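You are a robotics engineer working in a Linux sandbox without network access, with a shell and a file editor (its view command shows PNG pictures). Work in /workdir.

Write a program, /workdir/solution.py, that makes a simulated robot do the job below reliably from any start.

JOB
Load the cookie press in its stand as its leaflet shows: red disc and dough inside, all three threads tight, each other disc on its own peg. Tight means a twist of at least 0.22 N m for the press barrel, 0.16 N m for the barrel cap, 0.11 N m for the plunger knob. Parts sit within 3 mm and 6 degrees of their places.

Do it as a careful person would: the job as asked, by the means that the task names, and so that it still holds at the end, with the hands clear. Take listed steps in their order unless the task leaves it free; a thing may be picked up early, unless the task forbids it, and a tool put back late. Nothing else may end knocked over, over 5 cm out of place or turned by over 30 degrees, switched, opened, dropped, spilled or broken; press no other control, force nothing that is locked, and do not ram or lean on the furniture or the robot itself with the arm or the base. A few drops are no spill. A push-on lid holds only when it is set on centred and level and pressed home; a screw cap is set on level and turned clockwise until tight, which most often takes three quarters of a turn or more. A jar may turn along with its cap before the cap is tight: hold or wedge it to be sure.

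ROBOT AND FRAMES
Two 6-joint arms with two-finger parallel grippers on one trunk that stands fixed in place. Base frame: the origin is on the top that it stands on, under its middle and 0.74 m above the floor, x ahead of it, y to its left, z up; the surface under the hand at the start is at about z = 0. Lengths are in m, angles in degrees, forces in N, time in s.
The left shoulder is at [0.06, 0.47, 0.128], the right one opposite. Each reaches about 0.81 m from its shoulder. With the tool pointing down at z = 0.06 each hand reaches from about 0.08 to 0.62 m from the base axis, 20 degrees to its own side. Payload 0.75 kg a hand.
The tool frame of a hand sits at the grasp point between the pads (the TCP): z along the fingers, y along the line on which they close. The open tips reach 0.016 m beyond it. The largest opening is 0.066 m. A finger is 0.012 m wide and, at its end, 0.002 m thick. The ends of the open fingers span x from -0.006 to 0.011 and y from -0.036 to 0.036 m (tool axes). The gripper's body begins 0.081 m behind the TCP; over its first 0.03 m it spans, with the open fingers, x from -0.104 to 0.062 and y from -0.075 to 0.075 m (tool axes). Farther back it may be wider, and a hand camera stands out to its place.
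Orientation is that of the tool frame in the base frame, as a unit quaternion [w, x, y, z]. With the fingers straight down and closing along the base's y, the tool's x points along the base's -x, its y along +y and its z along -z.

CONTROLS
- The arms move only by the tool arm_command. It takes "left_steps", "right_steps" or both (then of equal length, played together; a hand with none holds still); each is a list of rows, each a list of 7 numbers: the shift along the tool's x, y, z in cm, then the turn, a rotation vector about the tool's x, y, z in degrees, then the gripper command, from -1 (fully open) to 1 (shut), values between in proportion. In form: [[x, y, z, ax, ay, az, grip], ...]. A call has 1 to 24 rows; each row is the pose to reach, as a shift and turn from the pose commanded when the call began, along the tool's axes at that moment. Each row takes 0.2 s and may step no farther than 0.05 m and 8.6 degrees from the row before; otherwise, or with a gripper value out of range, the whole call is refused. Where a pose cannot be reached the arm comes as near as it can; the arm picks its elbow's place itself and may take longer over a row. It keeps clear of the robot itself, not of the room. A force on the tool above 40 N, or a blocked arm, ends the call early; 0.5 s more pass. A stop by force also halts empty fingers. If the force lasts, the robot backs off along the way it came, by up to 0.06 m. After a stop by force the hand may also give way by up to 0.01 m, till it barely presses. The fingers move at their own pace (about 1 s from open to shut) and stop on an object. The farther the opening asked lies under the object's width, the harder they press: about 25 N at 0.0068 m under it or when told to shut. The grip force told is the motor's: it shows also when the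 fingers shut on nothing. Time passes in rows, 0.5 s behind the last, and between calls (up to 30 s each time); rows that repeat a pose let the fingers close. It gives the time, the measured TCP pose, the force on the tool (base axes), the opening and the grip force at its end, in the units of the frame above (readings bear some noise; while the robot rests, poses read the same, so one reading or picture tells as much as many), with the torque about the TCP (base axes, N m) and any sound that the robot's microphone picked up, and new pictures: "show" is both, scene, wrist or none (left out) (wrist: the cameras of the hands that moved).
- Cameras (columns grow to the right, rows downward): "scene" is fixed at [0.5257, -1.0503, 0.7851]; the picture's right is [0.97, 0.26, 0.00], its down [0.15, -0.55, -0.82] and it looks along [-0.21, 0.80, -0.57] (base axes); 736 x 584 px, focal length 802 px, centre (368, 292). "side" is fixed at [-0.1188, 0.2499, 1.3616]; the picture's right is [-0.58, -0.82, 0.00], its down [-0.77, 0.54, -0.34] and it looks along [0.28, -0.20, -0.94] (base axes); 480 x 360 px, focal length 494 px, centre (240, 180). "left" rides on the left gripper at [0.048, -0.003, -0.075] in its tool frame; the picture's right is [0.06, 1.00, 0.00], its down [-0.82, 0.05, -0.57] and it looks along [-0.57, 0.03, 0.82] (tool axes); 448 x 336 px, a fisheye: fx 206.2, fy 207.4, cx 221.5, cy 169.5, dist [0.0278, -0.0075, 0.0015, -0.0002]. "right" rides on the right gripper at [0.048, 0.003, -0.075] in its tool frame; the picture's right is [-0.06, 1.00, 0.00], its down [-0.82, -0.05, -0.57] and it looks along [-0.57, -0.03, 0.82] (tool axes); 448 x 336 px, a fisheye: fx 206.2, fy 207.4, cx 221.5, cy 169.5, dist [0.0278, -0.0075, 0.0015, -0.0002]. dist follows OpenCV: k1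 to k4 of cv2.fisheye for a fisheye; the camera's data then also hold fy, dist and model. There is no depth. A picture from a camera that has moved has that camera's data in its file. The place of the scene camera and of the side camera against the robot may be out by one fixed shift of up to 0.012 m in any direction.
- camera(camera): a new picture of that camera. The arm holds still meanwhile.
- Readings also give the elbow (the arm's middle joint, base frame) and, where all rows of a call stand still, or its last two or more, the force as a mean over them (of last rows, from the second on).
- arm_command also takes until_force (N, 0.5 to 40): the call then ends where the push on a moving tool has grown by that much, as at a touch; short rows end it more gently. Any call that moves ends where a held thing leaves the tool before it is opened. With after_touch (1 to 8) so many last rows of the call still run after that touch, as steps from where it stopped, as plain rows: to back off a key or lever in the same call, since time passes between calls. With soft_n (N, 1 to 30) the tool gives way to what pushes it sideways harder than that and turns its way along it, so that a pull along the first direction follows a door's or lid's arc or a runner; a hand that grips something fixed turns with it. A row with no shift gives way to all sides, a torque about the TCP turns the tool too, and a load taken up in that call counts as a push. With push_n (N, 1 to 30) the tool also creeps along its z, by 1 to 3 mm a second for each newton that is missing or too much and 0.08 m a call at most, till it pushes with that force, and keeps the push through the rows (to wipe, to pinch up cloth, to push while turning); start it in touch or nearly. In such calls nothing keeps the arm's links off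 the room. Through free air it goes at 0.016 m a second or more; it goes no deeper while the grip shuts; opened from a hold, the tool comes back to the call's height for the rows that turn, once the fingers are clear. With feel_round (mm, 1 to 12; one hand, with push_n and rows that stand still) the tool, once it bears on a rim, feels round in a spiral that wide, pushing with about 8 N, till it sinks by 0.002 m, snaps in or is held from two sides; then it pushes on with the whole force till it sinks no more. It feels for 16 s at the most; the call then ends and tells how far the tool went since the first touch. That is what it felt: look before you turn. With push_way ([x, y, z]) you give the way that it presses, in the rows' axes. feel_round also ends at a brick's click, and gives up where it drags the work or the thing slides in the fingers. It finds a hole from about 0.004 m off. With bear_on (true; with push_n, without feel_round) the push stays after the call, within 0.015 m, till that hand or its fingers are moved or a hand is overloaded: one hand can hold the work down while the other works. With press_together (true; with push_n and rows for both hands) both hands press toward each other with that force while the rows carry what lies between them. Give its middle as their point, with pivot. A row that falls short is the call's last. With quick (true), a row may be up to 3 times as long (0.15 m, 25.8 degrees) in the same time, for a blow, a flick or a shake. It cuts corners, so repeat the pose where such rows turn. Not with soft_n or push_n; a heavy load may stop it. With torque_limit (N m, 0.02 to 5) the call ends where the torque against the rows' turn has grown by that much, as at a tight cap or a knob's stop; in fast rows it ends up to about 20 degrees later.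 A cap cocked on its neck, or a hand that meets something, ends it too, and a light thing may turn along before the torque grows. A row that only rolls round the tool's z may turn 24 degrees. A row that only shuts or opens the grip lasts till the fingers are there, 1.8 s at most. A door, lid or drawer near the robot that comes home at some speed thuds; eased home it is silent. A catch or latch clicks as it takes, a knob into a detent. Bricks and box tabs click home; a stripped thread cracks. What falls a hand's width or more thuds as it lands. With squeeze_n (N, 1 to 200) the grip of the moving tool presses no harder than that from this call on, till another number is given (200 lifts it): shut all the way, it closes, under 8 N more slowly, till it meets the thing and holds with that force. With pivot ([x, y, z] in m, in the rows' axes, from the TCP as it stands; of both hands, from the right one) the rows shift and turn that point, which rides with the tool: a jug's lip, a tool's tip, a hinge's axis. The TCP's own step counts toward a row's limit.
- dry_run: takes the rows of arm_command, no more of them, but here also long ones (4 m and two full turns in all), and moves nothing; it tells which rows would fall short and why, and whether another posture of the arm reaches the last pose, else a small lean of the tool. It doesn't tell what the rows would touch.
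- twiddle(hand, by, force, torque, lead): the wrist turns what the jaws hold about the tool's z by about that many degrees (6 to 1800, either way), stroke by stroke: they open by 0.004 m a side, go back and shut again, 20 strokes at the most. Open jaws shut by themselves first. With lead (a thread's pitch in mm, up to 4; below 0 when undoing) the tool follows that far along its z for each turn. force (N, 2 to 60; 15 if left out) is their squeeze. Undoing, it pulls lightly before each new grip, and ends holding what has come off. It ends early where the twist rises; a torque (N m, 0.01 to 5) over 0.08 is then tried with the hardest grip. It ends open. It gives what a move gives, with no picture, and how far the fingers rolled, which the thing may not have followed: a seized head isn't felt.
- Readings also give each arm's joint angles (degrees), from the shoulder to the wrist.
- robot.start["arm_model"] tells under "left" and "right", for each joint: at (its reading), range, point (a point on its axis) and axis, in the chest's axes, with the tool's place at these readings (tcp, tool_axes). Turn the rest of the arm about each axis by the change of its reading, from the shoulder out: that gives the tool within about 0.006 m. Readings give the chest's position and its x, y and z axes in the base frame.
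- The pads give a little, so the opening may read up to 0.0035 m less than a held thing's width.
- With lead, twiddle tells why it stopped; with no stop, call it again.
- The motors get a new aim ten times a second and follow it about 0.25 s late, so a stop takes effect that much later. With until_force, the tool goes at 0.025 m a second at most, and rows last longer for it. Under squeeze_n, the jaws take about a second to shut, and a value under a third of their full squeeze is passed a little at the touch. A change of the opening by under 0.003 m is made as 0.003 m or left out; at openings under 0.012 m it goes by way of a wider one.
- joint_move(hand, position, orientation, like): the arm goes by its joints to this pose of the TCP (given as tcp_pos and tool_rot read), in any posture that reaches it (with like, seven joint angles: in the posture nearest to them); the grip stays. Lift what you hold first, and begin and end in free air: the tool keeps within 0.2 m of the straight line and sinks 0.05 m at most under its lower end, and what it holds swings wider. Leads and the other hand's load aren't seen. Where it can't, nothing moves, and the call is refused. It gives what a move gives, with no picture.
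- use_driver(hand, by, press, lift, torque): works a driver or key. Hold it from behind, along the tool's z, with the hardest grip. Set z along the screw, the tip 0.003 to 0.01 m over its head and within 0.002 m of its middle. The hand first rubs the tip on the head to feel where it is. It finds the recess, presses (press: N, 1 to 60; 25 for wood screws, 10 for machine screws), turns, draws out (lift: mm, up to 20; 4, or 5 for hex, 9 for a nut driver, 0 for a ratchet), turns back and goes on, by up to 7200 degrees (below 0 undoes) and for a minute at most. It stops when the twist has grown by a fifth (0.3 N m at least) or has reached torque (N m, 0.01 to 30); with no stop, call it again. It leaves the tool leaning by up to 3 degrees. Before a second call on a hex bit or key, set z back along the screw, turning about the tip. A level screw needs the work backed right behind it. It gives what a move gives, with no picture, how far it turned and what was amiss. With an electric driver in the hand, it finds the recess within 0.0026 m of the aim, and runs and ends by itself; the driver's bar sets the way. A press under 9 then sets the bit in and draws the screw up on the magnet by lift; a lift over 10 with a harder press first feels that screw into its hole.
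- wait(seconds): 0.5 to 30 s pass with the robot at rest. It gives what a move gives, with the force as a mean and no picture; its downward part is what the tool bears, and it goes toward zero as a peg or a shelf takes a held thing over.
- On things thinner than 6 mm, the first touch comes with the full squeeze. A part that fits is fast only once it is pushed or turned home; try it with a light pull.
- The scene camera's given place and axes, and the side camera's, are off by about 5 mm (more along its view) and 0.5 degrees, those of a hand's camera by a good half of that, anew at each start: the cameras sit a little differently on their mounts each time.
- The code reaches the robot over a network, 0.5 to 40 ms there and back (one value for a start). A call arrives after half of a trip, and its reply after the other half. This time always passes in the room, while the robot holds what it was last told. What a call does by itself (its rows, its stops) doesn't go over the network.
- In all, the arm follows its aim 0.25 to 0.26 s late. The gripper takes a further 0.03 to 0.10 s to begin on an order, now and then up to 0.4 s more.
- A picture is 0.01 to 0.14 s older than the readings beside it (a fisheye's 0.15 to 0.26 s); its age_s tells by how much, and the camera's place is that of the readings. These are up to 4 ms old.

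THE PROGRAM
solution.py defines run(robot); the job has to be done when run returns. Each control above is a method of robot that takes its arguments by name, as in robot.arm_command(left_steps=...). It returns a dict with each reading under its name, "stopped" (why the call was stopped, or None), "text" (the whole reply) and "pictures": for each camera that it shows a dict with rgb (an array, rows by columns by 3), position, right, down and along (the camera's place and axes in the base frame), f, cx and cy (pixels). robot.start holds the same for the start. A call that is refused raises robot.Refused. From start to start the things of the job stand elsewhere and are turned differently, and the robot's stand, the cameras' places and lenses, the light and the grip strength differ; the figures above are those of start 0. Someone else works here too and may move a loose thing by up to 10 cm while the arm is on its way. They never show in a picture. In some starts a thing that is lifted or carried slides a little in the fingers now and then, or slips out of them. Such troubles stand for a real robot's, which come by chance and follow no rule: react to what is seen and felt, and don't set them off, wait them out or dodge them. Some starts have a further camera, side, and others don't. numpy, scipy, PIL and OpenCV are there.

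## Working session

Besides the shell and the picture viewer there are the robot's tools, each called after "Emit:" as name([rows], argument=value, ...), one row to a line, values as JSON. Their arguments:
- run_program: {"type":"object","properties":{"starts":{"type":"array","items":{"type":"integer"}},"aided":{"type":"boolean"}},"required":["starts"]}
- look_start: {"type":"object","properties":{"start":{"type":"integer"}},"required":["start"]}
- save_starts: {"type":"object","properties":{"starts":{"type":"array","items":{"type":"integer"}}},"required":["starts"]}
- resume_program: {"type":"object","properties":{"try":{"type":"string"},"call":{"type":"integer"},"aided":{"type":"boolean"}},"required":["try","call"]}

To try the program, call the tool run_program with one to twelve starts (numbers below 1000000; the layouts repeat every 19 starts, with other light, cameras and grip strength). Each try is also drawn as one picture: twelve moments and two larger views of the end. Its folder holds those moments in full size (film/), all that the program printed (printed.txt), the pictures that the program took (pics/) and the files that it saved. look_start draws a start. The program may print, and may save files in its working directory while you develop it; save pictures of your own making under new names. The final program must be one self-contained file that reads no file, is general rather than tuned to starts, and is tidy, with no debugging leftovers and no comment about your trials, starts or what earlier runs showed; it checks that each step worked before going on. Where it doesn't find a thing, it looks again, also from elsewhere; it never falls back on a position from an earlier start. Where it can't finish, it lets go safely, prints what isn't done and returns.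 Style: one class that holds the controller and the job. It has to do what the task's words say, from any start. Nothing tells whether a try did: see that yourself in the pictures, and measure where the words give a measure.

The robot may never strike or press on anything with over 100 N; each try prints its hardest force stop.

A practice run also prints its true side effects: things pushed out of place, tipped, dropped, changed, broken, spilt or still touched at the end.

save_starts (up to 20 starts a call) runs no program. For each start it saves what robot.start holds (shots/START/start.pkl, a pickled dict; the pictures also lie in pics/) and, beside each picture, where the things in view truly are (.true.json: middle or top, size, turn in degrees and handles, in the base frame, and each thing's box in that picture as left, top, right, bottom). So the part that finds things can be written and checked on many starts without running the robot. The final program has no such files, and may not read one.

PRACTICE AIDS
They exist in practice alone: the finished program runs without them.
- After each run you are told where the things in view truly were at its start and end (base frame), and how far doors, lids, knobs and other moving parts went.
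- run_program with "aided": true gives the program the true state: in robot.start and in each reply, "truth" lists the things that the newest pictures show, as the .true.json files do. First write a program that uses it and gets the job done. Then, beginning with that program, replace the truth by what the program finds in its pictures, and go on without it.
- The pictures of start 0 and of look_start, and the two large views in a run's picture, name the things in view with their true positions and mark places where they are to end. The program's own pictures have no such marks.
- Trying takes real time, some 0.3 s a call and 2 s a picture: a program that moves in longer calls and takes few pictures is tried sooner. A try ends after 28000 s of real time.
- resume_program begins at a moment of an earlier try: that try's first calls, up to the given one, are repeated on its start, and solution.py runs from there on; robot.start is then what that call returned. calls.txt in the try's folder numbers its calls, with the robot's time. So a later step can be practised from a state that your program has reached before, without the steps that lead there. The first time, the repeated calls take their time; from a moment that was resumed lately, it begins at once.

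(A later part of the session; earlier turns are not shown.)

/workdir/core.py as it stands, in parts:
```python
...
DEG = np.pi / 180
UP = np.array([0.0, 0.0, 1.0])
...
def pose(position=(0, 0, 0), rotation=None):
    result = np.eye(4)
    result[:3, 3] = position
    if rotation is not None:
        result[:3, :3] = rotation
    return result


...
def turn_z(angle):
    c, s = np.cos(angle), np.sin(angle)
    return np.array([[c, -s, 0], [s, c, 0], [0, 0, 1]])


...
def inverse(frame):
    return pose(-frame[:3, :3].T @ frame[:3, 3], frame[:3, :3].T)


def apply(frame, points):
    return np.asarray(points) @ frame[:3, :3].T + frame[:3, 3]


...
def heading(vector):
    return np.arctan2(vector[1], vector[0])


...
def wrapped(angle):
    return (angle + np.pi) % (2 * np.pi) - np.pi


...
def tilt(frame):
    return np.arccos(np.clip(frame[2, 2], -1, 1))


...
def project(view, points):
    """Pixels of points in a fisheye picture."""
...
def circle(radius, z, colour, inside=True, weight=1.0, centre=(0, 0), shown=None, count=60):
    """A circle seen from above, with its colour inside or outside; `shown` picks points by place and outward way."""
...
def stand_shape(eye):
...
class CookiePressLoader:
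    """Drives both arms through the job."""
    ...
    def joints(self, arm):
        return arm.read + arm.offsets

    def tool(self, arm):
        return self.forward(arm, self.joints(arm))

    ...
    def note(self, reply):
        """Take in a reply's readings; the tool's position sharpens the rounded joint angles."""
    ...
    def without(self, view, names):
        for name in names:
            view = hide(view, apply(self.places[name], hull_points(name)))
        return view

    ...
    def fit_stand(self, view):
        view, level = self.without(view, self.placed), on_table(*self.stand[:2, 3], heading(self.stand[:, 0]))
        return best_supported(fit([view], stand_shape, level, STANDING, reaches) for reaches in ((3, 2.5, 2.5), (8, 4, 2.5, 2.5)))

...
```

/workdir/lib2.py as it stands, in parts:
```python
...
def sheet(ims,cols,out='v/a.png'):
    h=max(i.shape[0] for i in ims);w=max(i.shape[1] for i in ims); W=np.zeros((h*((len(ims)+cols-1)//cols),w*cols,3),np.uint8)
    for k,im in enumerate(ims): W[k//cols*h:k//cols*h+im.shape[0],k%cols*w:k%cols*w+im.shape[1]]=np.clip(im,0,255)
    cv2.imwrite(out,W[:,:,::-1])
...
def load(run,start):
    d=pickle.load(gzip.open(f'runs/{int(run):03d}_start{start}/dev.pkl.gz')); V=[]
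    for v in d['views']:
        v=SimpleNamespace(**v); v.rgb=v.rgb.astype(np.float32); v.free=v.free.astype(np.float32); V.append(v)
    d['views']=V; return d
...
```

```bash
cd /workdir && cat > t77.py <<'E'
from lib2 import *
run,start,a0,a1,part=int(sys.argv[1]),int(sys.argv[2]),int(sys.argv[3]),int(sys.argv[4]),sys.argv[5]
d=load(run,start); c=CookiePressLoader.__new__(CookiePressLoader); c.arms=d['arms']
v=[v for v in d['views'] if v.n<=a1 and v.held==part][-1]; a=[x for x in c.arms if x.name==v.arm][0]
Rh=turn_z(np.pi/2-heading(v.tool[:3,1])); ring=v.places['ring'][:3,3]*(1,1,0)+v.stand[2,3]*UP
print('heading y',heading(v.tool[:3,1])/DEG,'lean',180-tilt(v.tool)/DEG)
for n,name,k,o in d['log']:
    if a0<=n<=a1 and a.name+'_joint angles' in o:
        for x in c.arms: x.held=None
        c.note(o); T=c.tool(a); F=T@v.grasp
        print(n,name[:5],len(k.get(a.name+'_steps',[])),'tcp',(Rh@(T[:3,3]-ring)*1e3).round(1),'foot',(Rh@(F[:3,3]-ring)*1e3).round(1),'axis',(Rh@F[:3,2]/DEG).round(1)[:2],'F',(Rh@o[a.name+'_wrist_force']).round(1),'gap',round(a.gap*1e3,1),'q',(c.joints(a)/DEG).round(1),o['stopped'])
E
python3 t77.py 76 66 460 476 dough; python3 - <<'E'
from lib2 import *
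d=load(76,66)
V=[v for v in d['views'] if 455<=v.n<=507]
print([v.n for v in V])
sheet([v.rgb for v in V[:4]],2)
E
```

```text
heading y 29.910541688071874 lean 14.189332053507883
460 arm_c 3 tcp [  0.2   0.4 202.1] foot [ -1.1   1.1 141.6] axis [0.1 0.1] F [5.  0.3 0.3] gap 38.2 q [-62.5  31.4  50.5   0.5  83.8  -2.4] None
461 wait 0 tcp [  0.    0.4 202.1] foot [ -1.2   1.2 141.7] axis [0.1 0.1] F [ 5.2 -0.7  0. ] gap 38.2 q [-62.5  31.4  50.5   0.5  83.7  -2.4] None
463 arm_c 6 tcp [  0.7   0.1 197.9] foot [ -0.5   1.2 137.5] axis [ 0.1 -0.2] F [ 6.2 -0.5  1. ] gap 38.2 q [-62.7  31.3  51.4   0.9  82.9  -2.7] None
464 arm_c 6 tcp [  1.1  -2.  200.1] foot [  0.2  -1.3 139.6] axis [-0.2  0.2] F [ 4.3 -0.1  1. ] gap 38.2 q [-62.8  31.3  51.1   0.6  83.   -2.9] None
465 arm_c 6 tcp [  0.5  -1.3 194.5] foot [ -0.8  -0.3 134.1] axis [ 0.2 -0.1] F [ 5.7 -0.2  1.1] gap 38.2 q [-62.8  31.3  52.1   0.8  82.4  -2.4] None
466 arm_c 9 tcp [ -1.2  -1.2 178.5] foot [ -2.7  -0.3 118.1] axis [ 0.3 -0. ] F [ 4.3 -0.8  0.5] gap 38.2 q [-62.8  30.6  56.4   0.8  78.9  -2.7] None
467 wait 0 tcp [ -1.3  -1.2 178.7] foot [ -2.7  -0.3 118.3] axis [ 0.3 -0. ] F [ 3.5 -0.9 -0.3] gap 38.2 q [-62.8  30.5  56.4   0.8  78.9  -2.7] None
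470 arm_c 7 tcp [ -2.7  -0.8 146.7] foot [-4.4  0.1 86.3] axis [ 0.5 -0. ] F [1.  0.1 0.8] gap 38.2 q [-62.7  30.3  62.8   0.7  72.8  -2.8] None
471 arm_c 4 tcp [ -2.6   0.2 146.4] foot [-4.3  1.2 86. ] axis [ 0.5 -0.1] F [-1.8  1.4  3. ] gap 42.8 q [-62.6  30.4  62.8   0.8  72.9  -2.8] None
472 arm_c 5 tcp [ -3.8   0.6 180.1] foot [ -5.6   1.5 119.7] axis [ 0.6 -0. ] F [-3.5 -0.3 -1.2] gap 56.3 q [-62.6  30.2  56.6   0.8  79.4  -3.1] None
473 arm_c 3 tcp [ -4.5   0.4 210.2] foot [ -6.4   1.3 149.8] axis [ 0.7 -0. ] F [-4.7  0.3 -1.7] gap 56.3 q [-62.7  31.1  49.4   0.9  85.9  -3.1] None
474 joint 0 tcp [-64.6   3.9 210.9] foot [-49.4   4.1 152.4] axis [-15.4   0.6] F [ 2.7  0.3 -0.3] gap 56.3 q [-62.2   6.   91.   -0.1  52.9   0.4] None
475 arm_c 4 tcp [-65.1   3.3 158.8] foot [-49.9   3.6 100.3] axis [-15.4   0.6] F [-0.8  0.4  0.8] gap 56.3 q [-62.3   8.   98.6   0.   43.4  -0. ] None
476 wait 0 tcp [-65.2   3.3 158.4] foot [-49.9   3.6  99.9] axis [-15.4   0.6] F [-0.1 -0.2  1.1] gap 56.3 q [-62.3   8.   98.7   0.   43.3  -0. ] None
[456, 462, 468, 477, 487, 491, 501, 506]
```

View /workdir/v/a.png

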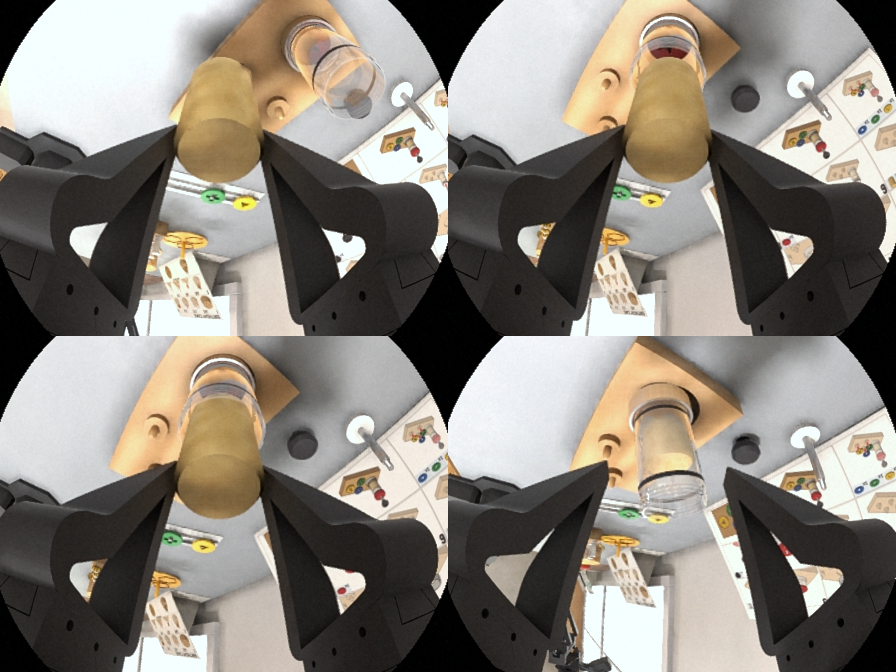

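```bash
cd /workdir && for s in 58 69 71; do echo "=== $s"; grep -n -B7 -A6 "Trying again: the \(left\|cap\)" runs/076_start$s/log.txt | cut -c1-250; done
```

```text
=== 58
245-   [1031] sight cap 0.63/56 0.62/56 err [ 1.5 -3.5 -0.6] tilt 0.1
246-   [1040] stroke 159 False wind run Fz 0.7 Mz 0.24 gf 32.9 32.7  TRUTH knob [0.9 1.8] z171 t0 y3 | plunger [0.9 1.8] z91 t0 y62
247-   [1045] sight cap 0.66/57 0.66/57 err [ 0.9 -3.7 -1.1] tilt 0.2
248-   [1054] stroke 160 False wind run Fz -0.7 Mz 0.06 gf 33.2 33.2  TRUTH knob [0.9 1.8] z170 t0 y-157 | plunger [0.9 1.8] z91 t0 y58
249-   [1059] sight cap 0.64/57 0.64/57 err [ 0.8 -3.8 -0.4] tilt 0.1
250-   [1069] stroke 159 False wind run Fz 0.4 Mz 0.19 gf 33.1 32.8  TRUTH knob [-0.2  0.2] z170 t0 y44 | plunger [-0.2  0.2] z91 t0 y55
251-   [1074] sight cap 0.57/56 0.57/56 err [ 0.7 -3.6 -1. ] tilt 0.2
252:Trying again: the left hand does not hold the plunger part.
253- plan screw knob 2.91 right lean 0 stroke 110 holder [-60.  24. 109.   0. -38.   0.] lean 85
254-   [1092] stand True 0.89/98 0.89/98 err [ 1.4 -2.8 -0.2] -1.1
255-   [1092] sight cap 0.87/92 0.87/92 err [ 2.3 -4.5 -2.1] tilt 0.3
256-   HOLDER miss [ 0.4 -0.4  0.3]
257-   [1105] sight cap 0.86/45 0.86/45 err [ 0.9 -4.7 -0.9] tilt 0.0
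258-   [1115] stroke 72 False wind run Fz 7.8 Mz 0.04 gf 33.1 33.8  TRUTH knob [1.7 1.2] z169 t0 y-29 | plunger [1.7 1.2] z91 t0 y54
=== 69
39-   [211] sight barrel 1.00/80 1.00/80 err [ 0.8 -0.9  0.4] tilt 90.0
40-   [220] held barrel 1.00/80 1.00/72 change [ 0.1 -0.6  0.2] 0.4 err [ 1.  -2.1  0. ] foot 102.5 tilt 90.5 90 F [-2.9, 2.4, -1.2]
41-   [225] stand True 0.84/61 0.84/61 err [ 0.3 -0.8 -0.1] -0.3
42-   [225] sight ring 0.72/150 0.73/150 err [ 0.3 -0.1  0.2] tilt 1.0
43-REFUSED joint_move it found no way there; nothing moved {'position': [0.332, -0.096, 0.246], 'like': [61.869, 19.082, 0.0, 93.156, -32.165, -14.959, 26.616]}
44-   [232] held barrel 0.73/150 1.00/74 change [-0.7  0.6  2.6] 1.9 err [-0.2  0.3 -0.6] foot 53.4 tilt 1.8 2 F [0.8, 0.0, 0.3]
45-   [232] moved? False 0.00/0 [0.  0.  0.1]
46:Trying again: the left arm cannot reach [ 0.32 -0.11  0.12].
47-REFUSED joint_move it found no way there; nothing moved {'position': [0.339, 0.029, 0.218], 'like': [62.888, 46.646, 0.0, 19.555, -15.546, 116.948, -73.351]}
48-REFUSED joint_move it found no way there; nothing moved {'position': [0.408, -0.072, 0.205], 'like': [62.621, 33.514, 0.0, 55.9, -22.587, 51.494, -24.85]}
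49- plan barrel 1.04 right lean 75
50-   [252] sight barrel 1.00/84 1.00/84 err [ 0.7 -0.8  0.6] tilt 90.0
51-   [256] sight barrel 1.00/80 1.00/80 err [ 0.4 -0.6  0.5] tilt 90.0
52-   [266] held barrel 1.00/80 1.00/72 change [0.1 0.  0.3] 0.6 err [ 1.1 -0.9  0.2] foot 99.6 tilt 90.4 90 F [0.3, 0.6, -1.8]
=== 71
176-   [767] sight cap 0.45/45 0.32/45 err [ 6.2  0.8 -0.6] tilt 0.2
177-   [778] stroke 320 False wind run Fz 3.2 Mz -0.01 gf 29.8 29.8  TRUTH knob [-0.9 -1. ] z175 t0 y53 | plunger [-0.9 -1. ] z91 t0 y162
178-   [783] sight cap 0.58/46 0.33/44 err [ 7.6  0.4 -0.8] tilt 0.1
179-   [792] stroke 320 False wind run Fz 2.1 Mz 0.04 gf 29.2 29.6  TRUTH knob [-0.9 -1. ] z174 t0 y93 | plunger [-0.9 -1. ] z91 t0 y157
180-   [797] sight cap 0.60/45 0.36/45 err [ 8.   1.  -0.6] tilt 0.1
181-   [806] stroke 320 False wind run Fz 0.2 Mz 0.01 gf 30.2 30.2  TRUTH knob [-0.9 -1. ] z173 t0 y132 | plunger [-0.9 -1. ] z91 t0 y157
182-   [811] sight cap 0.36/45 0.36/44 err None tilt None
183:Trying again: the cap part is not in its place.
184- plan screw knob 2.11 right lean 0 stroke 320 holder [ -87.   11.  133.  -32.  -54. -162.] lean 85
185-   [827] stand True 0.88/116 0.88/116 err [ 7.9 -1.7 -0.2] 0.6
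186-   [827] sight cap 0.88/92 0.88/92 err [ 7.6 -2.8 -1.4] tilt 0.1
187-   HOLDER miss [0.5 0.3 0.4]
188-   [837] sight cap 0.80/46 0.80/46 err [ 7.9  0.  -1.1] tilt 0.2
189-   [846] stroke 320 False wind run Fz 0.8 Mz 0.05 gf 30.1 30.1  TRUTH knob [-1.3 -1.9] z171 t0 y173 | plunger [-1.3 -1.9] z91 t0 y154
```

```bash
cd /workdir && echo 67; sed -n '/checkpoint red/,/checkpoint barrel /p' runs/076_start67/log.txt | cut -c1-200 | grep -v "moved?" | head -120
```

```text
67
== checkpoint red call 218 t=249.4
 plan barrel 0.32 left lean 75
   [228] sight barrel 1.00/84 1.00/84 err [-1.5 -2.1  1. ] tilt 90.0
   [231] sight barrel 1.00/80 1.00/80 err [-1.4 -2.   0.8] tilt 90.0
   [237] held barrel 1.00/80 1.00/72 change [ 0.4  0.9 -0. ] 0.3 err [-1.  -2.   0.2] foot 100.9 tilt 89.7 90 F [0.3, 0.4, -2.1]
   [242] stand True 0.87/58 0.87/58 err [-4.5 -0.2  0.1] -0.6
   [242] sight ring 0.73/161 0.73/161 err [-4.9  0.   0.7] tilt 0.3
REFUSED joint_move it found no way there; nothing moved {'position': [0.182, 0.001, 0.222], 'like': [77.053, -4.059, 0.0, 126.585, 11.838, -18.953, -9.699]}
   [249] held barrel 0.73/161 0.99/72 change [-1.5 -0.5  0.1] 0.3 err [-5.1  1.5  2.8] foot 55.8 tilt 0.5 1 F [-0.2, 0.0, 0.6]
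   FOOT barrel inf true [0.053, 0.154] tilt 1 rel [-1. -2. 71.] ring 0.022 0
   [253] held barrel 0.80/51 0.99/72 change [0.2 0.4 0.1] 0.0 err [-5.   0.9  2.3] foot 68.3 tilt 0.4 1 F [0.5, 0.5, -2.3]
REFUSED joint_move it found no way there; nothing moved {'position': [0.277, -0.01, 0.218], 'like': [64.255, 42.732, 0.0, 25.81, 3.981, 111.258, -13.579]}
   [259] stand True 0.95/49 0.95/49 err [-4.7 -0.4 -0. ] -0.5
   [259] sight ring 0.72/161 0.72/161 err [-4.9 -0.2  0.7] tilt 0.2
REFUSED joint_move it found no way there; nothing moved {'position': [0.181, 0.001, 0.222], 'like': [77.075, -4.056, 0.0, 126.771, 11.786, -19.384, -9.743]}
   [266] held barrel 0.72/161 0.96/72 change [-0.4 -0.2  0.3] 0.1 err [-4.4  1.1  2.9] foot 53.9 tilt 0.1 0 F [-1.1, -0.7, 0.7]
   FOOT barrel inf true [0.051, 0.152] tilt 0 rel [ 1. -1. 69.] ring 0.022 0
   [270] held barrel 0.65/53 0.97/72 change [ 0.  -0.1 -0.2] 0.1 err [-4.7  0.9  2.1] foot 68.1 tilt 0.2 0 F [0.2, 0.0, -2.5]
REFUSED joint_move it found no way there; nothing moved {'position': [0.277, -0.011, 0.218], 'like': [64.293, 42.772, 0.0, 25.734, 3.981, 111.293, -13.548]}
   [276] stand True 0.96/50 0.96/50 err [-4.7 -0.4 -0.1] -0.5
   [276] sight ring 0.75/162 0.75/162 err [-4.8 -0.1  0.7] tilt 0.3
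REFUSED joint_move it found no way there; nothing moved {'position': [0.182, 0.001, 0.222], 'like': [77.017, -4.103, 0.0, 126.778, 11.736, -19.275, -9.833]}
   [283] held barrel 0.75/162 0.96/72 change [ 0.3  0.2 -0.1] 0.2 err [-4.7  1.4  2.6] foot 53.6 tilt 0.1 0 F [-0.1, -0.5, 0.5]
   FOOT barrel inf true [0.051, 0.151] tilt 0 rel [ 1. -1. 69.] ring 0.022 0
   [287] held barrel 0.69/53 0.97/72 change [-0.1 -0.1  0.1] 0.1 err [-5.6  1.   2. ] foot 68.0 tilt 0.2 1 F [0.4, -0.7, -3.3]
REFUSED joint_move it found no way there; nothing moved {'position': [0.277, -0.011, 0.218], 'like': [64.292, 42.77, 0.0, 25.738, 3.981, 111.291, -13.552]}
   [293] stand True 0.92/50 0.94/50 err [-4.9 -0.4 -0. ] -0.5
   [293] sight ring 0.73/162 0.73/162 err [-5.  -0.3  0.8] tilt 0.3
REFUSED joint_move it found no way there; nothing moved {'position': [0.182, 0.001, 0.222], 'like': [77.091, -4.056, 0.0, 126.812, 11.891, -19.486, -10.068]}
   [300] held barrel 0.73/162 0.99/72 change [0.1 0.  0.2] 0.1 err [-5.1  1.   2.2] foot 53.2 tilt 0.1 0 F [0.5, 0.1, 1.6]
   FOOT barrel inf true [0.051, 0.151] tilt 0 rel [-1. -2. 69.] ring 0.022 0
   [304] held barrel 0.83/52 0.99/72 change [-0.3  0.1 -0.2] 0.2 err [-4.9  0.9  2.4] foot 69.4 tilt 0.4 0 F [0.3, 0.3, -2.8]
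REFUSED joint_move it found no way there; nothing moved {'position': [0.277, -0.011, 0.218], 'like': [64.313, 42.752, 0.0, 25.772, 3.981, 111.275, -13.533]}
   [310] stand True 0.95/50 0.95/50 err [-5.1 -0.2  0. ] -0.5
   [310] sight ring 0.73/162 0.73/162 err [-5. -0.  1.] tilt 0.3
REFUSED joint_move it found no way there; nothing moved {'position': [0.181, 0.001, 0.222], 'like': [77.159, -4.145, 0.0, 126.744, 12.144, -19.122, -10.434]}
   [317] held barrel 0.73/162 0.99/72 change [ 0.1 -0.2  0.2] 0.1 err [-5.1  0.9  2.8] foot 53.8 tilt 0.3 1 F [-0.4, -0.3, 0.2]
   FOOT barrel inf true [0.051, 0.152] tilt 1 rel [-1. -1. 69.] ring 0.022 0
   [321] held barrel 0.71/52 0.99/72 change [ 0.1 -0.1  0. ] 0.1 err [-5.   0.9  2.3] foot 68.3 tilt 0.5 1 F [0.1, -0.1, -3.3]
REFUSED joint_move it found no way there; nothing moved {'position': [0.277, -0.01, 0.218], 'like': [64.324, 42.595, 0.0, 26.068, 3.981, 111.136, -13.528]}
   [327] stand True 0.96/50 0.96/50 err [-4.5 -0.1 -0.1] -0.5
   [327] sight ring 0.74/162 0.74/161 err [-4.6  0.1  0.7] tilt 0.2
REFUSED joint_move it found no way there; nothing moved {'position': [0.182, 0.002, 0.222], 'like': [77.039, -4.179, 0.0, 126.796, 11.97, -19.138, -10.42]}
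   [334] held barrel 0.74/161 0.99/72 change [-0.2  0.2  0.1] 0.1 err [-4.3  1.   2.2] foot 53.2 tilt 0.3 0 F [-0.5, -0.3, 1.0]
   FOOT barrel inf true [0.051, 0.151] tilt 0 rel [ 0. -1. 69.] ring 0.022 0
   [338] held barrel 0.79/53 0.97/72 change [ 0.1 -0.3  0. ] 0.1 err [-5.2  1.   2.8] foot 67.8 tilt 0.4 1 F [0.0, -0.5, -3.4]
REFUSED joint_move it found no way there; nothing moved {'position': [0.277, -0.01, 0.218], 'like': [64.261, 42.671, 0.0, 25.924, 3.981, 111.204, -13.594]}
   [344] stand True 0.97/50 0.97/50 err [-4.6 -0.3 -0.1] -0.5
   [344] sight ring 0.73/162 0.73/162 err [-4.7 -0.1  0.8] tilt 0.2
REFUSED joint_move it found no way there; nothing moved {'position': [0.182, 0.002, 0.222], 'like': [77.036, -4.127, 0.0, 126.925, 11.86, -19.555, -10.264]}
   [351] held barrel 0.73/162 1.00/72 change [-0.   0.1 -0.1] 0.1 err [-5.2  1.3  2. ] foot 53.0 tilt 0.1 0 F [0.1, -0.1, 0.2]
   FOOT barrel inf true [0.05, 0.151] tilt 0 rel [ 0. -1. 69.] ring 0.022 0
   [355] held barrel 0.82/54 0.97/72 change [ 0.2  0.1 -0. ] 0.1 err [-4.7  1.7  2.1] foot 68.1 tilt 0.4 1 F [0.3, -0.4, -1.8]
REFUSED joint_move it found no way there; nothing moved {'position': [0.277, -0.011, 0.218], 'like': [64.281, 42.784, 0.0, 25.711, 3.981, 111.304, -13.577]}
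   [361] stand True 0.96/48 0.96/48 err [-4.9 -0.3 -0. ] -0.5
   [361] sight ring 0.73/161 0.73/161 err [-4.9 -0.1  1. ] tilt 0.3
REFUSED joint_move it found no way there; nothing moved {'position': [0.181, 0.002, 0.222], 'like': [77.102, -4.146, 0.0, 126.829, 11.988, -19.298, -10.294]}
   [368] held barrel 0.73/161 0.99/72 change [ 0.1 -0.1  0.4] 0.1 err [-5.2  0.7  2.5] foot 53.5 tilt 0.0 0 F [0.1, -0.2, 0.4]
   FOOT barrel inf true [0.051, 0.151] tilt 0 rel [ 1. -1. 69.] ring 0.022 0
   [372] held barrel 0.77/54 0.97/72 change [ 0.1 -0.2 -0.3] 0.1 err [-5.4  1.4  2.5] foot 68.5 tilt 0.1 1 F [0.4, 0.2, -2.3]
REFUSED joint_move it found no way there; nothing moved {'position': [0.277, -0.01, 0.218], 'like': [64.311, 42.677, 0.0, 25.913, 3.981, 111.209, -13.551]}
   [378] stand True 0.97/50 0.97/50 err [-4.8 -0.5 -0.1] -0.5
   [378] sight ring 0.75/162 0.75/162 err [-5.  -0.3  0.7] tilt 0.3
REFUSED joint_move it found no way there; nothing moved {'position': [0.181, 0.001, 0.222], 'like': [77.096, -4.123, 0.0, 126.789, 12.053, -19.272, -10.508]}
   [385] held barrel 0.75/162 1.00/72 change [-0.3  0.2  0.3] 0.1 err [-4.7  1.5  2.3] foot 54.3 tilt 0.5 1 F [0.4, 0.0, 0.4]
   FOOT barrel inf true [0.052, 0.153] tilt 1 rel [-1. -2. 70.] ring 0.022 0
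   [389] held barrel 0.72/50 0.97/72 change [ 0.1  0.2 -0.2] 0.1 err [-5.1  1.9  2.7] foot 68.7 tilt 0.7 1 F [1.1, -0.3, -2.5]
REFUSED joint_move it found no way there; nothing moved {'position': [0.277, -0.011, 0.218], 'like': [64.315, 42.839, 0.0, 25.608, 3.981, 111.353, -13.551]}
   [395] stand True 0.95/50 0.95/50 err [-4.8 -0.3 -0.1] -0.5
   [395] sight ring 0.74/161 0.74/161 err [-4.8 -0.1  0.7] tilt 0.3
REFUSED joint_move it found no way there; nothing moved {'position': [0.181, 0.002, 0.222], 'like': [77.103, -4.178, 0.0, 126.879, 11.962, -19.329, -10.265]}
   [402] held barrel 0.74/161 0.97/72 change [-0.3 -0.2  0.4] 0.2 err [-4.7  1.3  2.7] foot 53.7 tilt 0.5 1 F [-0.6, 0.1, 0.5]
   FOOT barrel inf true [0.051, 0.152] tilt 1 rel [-1. -2. 69.] ring 0.022 0
   [406] held barrel 0.83/53 0.97/72 change [ 0.3 -0.2  0.1] 0.0 err [-4.7  0.8  2.6] foot 68.6 tilt 0.5 1 F [-0.5, -0.3, -2.8]
REFUSED joint_move it found no way there; nothing moved {'position': [0.277, -0.01, 0.218], 'like': [64.298, 42.717, 0.0, 25.836, 3.981, 111.245, -13.569]}
   [412] stand True 0.93/50 0.93/50 err [-4.7 -0.3 -0.1] -0.5
   [412] sight ring 0.74/162 0.74/162 err [-4.9 -0.1  0.7] tilt 0.3
REFUSED joint_move it found no way there; nothing moved {'position': [0.182, 0.002, 0.222], 'like': [77.078, -4.219, 0.0, 127.086, 11.893, -19.688, -10.287]}
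   [419] held barrel 0.74/162 0.99/72 change [-0.3  0.3 -0.1] 0.1 err [-4.4  1.7  2.1] foot 55.1 tilt 0.3 1 F [0.4, -0.1, 1.2]
   FOOT barrel inf true [0.052, 0.153] tilt 1 rel [-1. -1. 71.] ring 0.022 0
   [423] held barrel 0.69/52 0.99/72 change [ 0.3 -0.1 -0.2] 0.1 err [-4.9  1.6  2. ] foot 68.0 tilt 0.4 1 F [-0.1, -0.7, -2.3]
REFUSED joint_move it found no way there; nothing moved {'position': [0.277, -0.01, 0.218], 'like': [64.296, 42.72, 0.0, 25.832, 3.981, 111.247, -13.578]}
   [429] stand True 0.96/50 0.96/50 err [-4.8 -0.4 -0.1] -0.5
   [429] sight ring 0.74/161 0.73/161 err [-4.9 -0.2  0.7] tilt 0.3
REFUSED joint_move it found no way there; nothing moved {'position': [0.181, 0.002, 0.222], 'like': [77.123, -4.161, 0.0, 126.969, 11.979, -19.58, -10.356]}
   [436] held barrel 0.73/161 0.99/72 change [ 0.  -0.   0.4] 0.1 err [-4.4  1.1  2.4] foot 54.4 tilt 0.2 1 F [0.4, 0.2, 0.2]
   FOOT barrel inf true [0.052, 0.152] tilt 1 rel [-2. -2. 70.] ring 0.022 0
Trying again: the barrel part does not go into its place.
REFUSED joint_move it found no way there; nothing moved {'position': [0.13, 0.101, 0.256], 'like': [78.586, 13.65, 0.0, 67.997, 1.429, 112.887, -14.543]}
 plan barrel 0.19 left lean 75
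   [458] sight barrel 1.00/84 1.00/84 err [-3.2  1.8 -0.9] tilt 90.0
   [461] sight barrel 1.00/80 1.00/80 err [-3.   2.  -0.6] tilt 90.0
   [470] held barrel 1.00/80 1.00/72 change [0.  0.3 0.6] 0.1 err [-4.   2.2 -1.4] foot 98.5 tilt 89.9 90 F [1.6, -2.4, -1.8]
   [475] stand True 0.97/50 0.95/50 err [-4.6 -0.5 -0.1] -0.5
   [475] sight ring 0.73/162 0.73/162 err [-4.8 -0.3  0.7] tilt 0.3
REFUSED joint_move it found no way there; nothing moved {'position': [0.182, 0.002, 0.222], 'like': [76.886, -4.213, 0.0, 126.839, 11.295, -19.091, -9.533]}
   [482] held barrel 0.73/162 0.97/72 change [-2.1  0.1 -0.5] 0.1 err [-4.6  1.7  2.1] foot 56.1 tilt 0.2 1 F [0.1, 0.4, 0.7]
   FOOT barrel inf true [0.054, 0.154] tilt 1 rel [ 0. -2. 72.] ring 0.022 0
   [486] held barrel 0.70/52 0.99/72 change [-0.   0.1  0.3] 0.3 err [-5.3  0.9  2.8] foot 68.8 tilt 0.5 0 F [0.8, -1.1, -3.2]
REFUSED joint_move it found no way there; nothing moved {'position': [0.277, -0.011, 0.218], 'like': [64.298, 43.087, 0.0, 25.138, 3.981, 111.574, -13.709]}
   [492] stand True 0.97/48 0.97/48 err [-5.1 -0.5  0. ] -0.5
   [492] sight ring 0.72/161 0.73/161 err [-5.  -0.3  1. ] tilt 0.3
REFUSED joint_move it found no way there; nothing moved {'position': [0.181, 0.002, 0.222], 'like': [76.944, -4.314, 0.0, 126.861, 11.327, -18.886, -9.484]}
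   [499] held barrel 0.73/161 0.99/72 change [-0.2  0.  -0.3] 0.2 err [-4.7  1.7  2.6] foot 53.6 tilt 0.1 0 F [-0.6, -0.2, 0.6]
   FOOT barrel inf true [0.051, 0.151] tilt 0 rel [ 0. -2. 69.] ring 0.022 0
   [503] held barrel 0.79/54 0.99/72 change [ 0.1  0.2 -0. ] 0.1 err [-5.2  1.6  2.1] foot 68.1 tilt 0.4 0 F [0.5, -1.7, -2.5]
REFUSED joint_move it found no way there; nothing moved {'position': [0.277, -0.011, 0.218], 'like': [64.356, 42.883, 0.0, 25.525, 3.981, 111.392, -13.657]}
   [509] stand True 0.96/50 0.96/50 err [-4.7 -0.3 -0.1] -0.5
   [509] sight ring 0.73/162 0.73/162 err [-4.8 -0.1  0.7] tilt 0.2
REFUSED joint_move it found no way there; nothing moved {'position': [0.182, 0.002, 0.222], 'like': [76.943, -4.284, 0.0, 126.894, 11.258, -19.036, -9.378]}
   [516] held barrel 0.73/162 0.99/72 change [-0.1 -0.1  0.3] 0.2 err [-4.9  1.6  1.9] foot 53.9 tilt 0.2 1 F [0.4, 0.0, 1.2]
   FOOT barrel inf true [0.051, 0.152] tilt 1 rel [ 0. -1. 70.] ring 0.022 0
   [520] held barrel 0.78/56 0.99/72 change [ 0.2 -0.2 -0.1] 0.2 err [-5.5  1.4  2.1] foot 68.1 tilt 0.3 1 F [0.1, -0.4, -3.3]
REFUSED joint_move it found no way there; nothing moved {'position': [0.277, -0.011, 0.218], 'like': [64.307, 42.898, 0.0, 25.496, 3.981, 111.405, -13.706]}
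   [526] stand True 0.95/51 0.95/51 err [-4.9 -0.5 -0. ] -0.5
   [526] sight ring 0.74/161 0.74/161 err [-4.9 -0.3  0.9] tilt 0.4
REFUSED joint_move it found no way there; nothing moved {'position': [0.182, 0.002, 0.222], 'like': [76.921, -4.269, 0.0, 126.897, 11.26, -19.079, -9.463]}
   [533] held barrel 0.74/161 1.00/72 change [-0.1 -0.  -0. ] 0.2 err [-4.5  1.6  2.7] foot 53.7 tilt 0.3 1 F [0.0, 0.5, 1.3]
   FOOT barrel inf true [0.051, 0.152] tilt 1 rel [-1. -2. 69.] ring 0.022 0
   [537] held barrel 0.82/54 0.97/72 change [-0.2  0.   0.2] 0.1 err [-5.5  0.9  2.7] foot 68.7 tilt 0.5 1 F [-0.2, -0.2, -2.4]
```

```bash
cd /workdir && grep -h "moved?" runs/076_start67/log.txt | head -30; echo; grep -h "moved? True" runs/07[4-6]_*/log.txt | wc -l;  grep -c "moved? True" runs/07[0-6]_*/log.txt | grep -v ":0"; python3 - <<'E'
from lib2 import *
d=load(76,67)
V=[v for v in d['views'] if v.n in (249,266)]
c=CookiePressLoader.__new__(CookiePressLoader); c.arms=d['arms']
ims=[]
for v in V:
    c.stand=v.stand; c.places=v.places; c.placed=['ring','red']
    w=c.without(v,['barrel']); s=c.fit_stand(w)
    print(s.share,s.visible,s.support,(s.pose-c.stand)[:3,3]*1e3,wrapped(heading(s.pose[:,0])-heading(c.stand[:,0]))/DEG)
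    im=cv2.resize(np.clip(v.rgb,0,255).astype(np.uint8),None,fx=2,fy=2)
    for F,col in ((c.stand,(0,255,0)),(s.pose,(255,0,0))):
        sh=stand_shape(apply(inverse(F),v.pose[:3,3]))
        for p in project(v,apply(F,sh.points))*2: cv2.circle(im,(int(p[0]),int(p[1])),1,col,-1)
    ims.append(im)
sheet(ims[:1],1)
E
```

```text
   [149] moved? False 0.90/140 [-0.6  1.6  0.1]
   [196] moved? False 0.93/51 [-0.9 -1.1 -0.6]
   [249] moved? True 0.80/51 [ -2.6 -14.2   0.9]
   [266] moved? True 0.65/53 [-2.  -9.   1.2]
   [283] moved? True 0.69/53 [-1.9 -9.7  1.4]
   [300] moved? True 0.83/52 [ -2.  -12.4   1.3]
   [317] moved? True 0.71/52 [ -2.3 -14.7   1. ]
   [334] moved? True 0.79/53 [ -2.6 -15.1   1.4]
   [351] moved? True 0.82/54 [ -2.5 -14.    1.4]
   [368] moved? True 0.77/54 [ -2.1 -10.3   1.3]
   [385] moved? True 0.72/50 [ -2.4 -12.8   0.9]
   [402] moved? True 0.83/53 [ -2.3 -13.3   1.3]
   [419] moved? True 0.69/52 [ -2.2 -11.5   1. ]
   [436] moved? True 0.81/50 [ -2.1 -14.1   1.2]
   [482] moved? True 0.70/52 [ -3.2 -13.1   0.6]
   [499] moved? True 0.79/54 [-1.3 -9.2  1.4]
   [516] moved? True 0.78/56 [ -2.1 -14.1   1.4]
   [533] moved? True 0.82/54 [-1.9 -9.3  1.4]
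   [550] moved? False 0.75/54 [-1.6 -7.7  1.5]
   [723] moved? False 0.95/90 [ 0.7 -0.2  0. ]
   [774] moved? False 0.98/86 [-0.6 -1.4 -0.2]
   [815] moved? False 0.96/60 [-0.2 -1.4 -0.1]
   [823] moved? False 0.95/56 [-0.4 -1.  -0.4]
   [947] moved? False 0.89/19 [-2.7 -1.2 -0.1]
   [965] moved? False 0.94/17 [-2.3 -0.9 -0.1]
   [984] moved? False 0.93/15 [-2.5 -0.7 -0.1]
   [1002] moved? False 0.92/13 [-2.7 -0.6 -0.1]
   [1270] moved? False 0.93/66 [-1.6  0.4 -0.5]
   [1308] moved? False 0.95/56 [-1.5 -0.7 -0.5]
   [1355] moved? False 0.99/75 [-0.5 -1.6 -0.1]

17
runs/074_start58/log.txt:1
runs/076_start67/log.txt:16
0.7926191520123255 52.5 41.61250548064709 [ -2.73 -14.79   0.85] -0.7568220161985468Traceback (most recent call last):
  File "<stdin>", line 13, in <module>
AttributeError: 'list' object has no attribute 'points'
```

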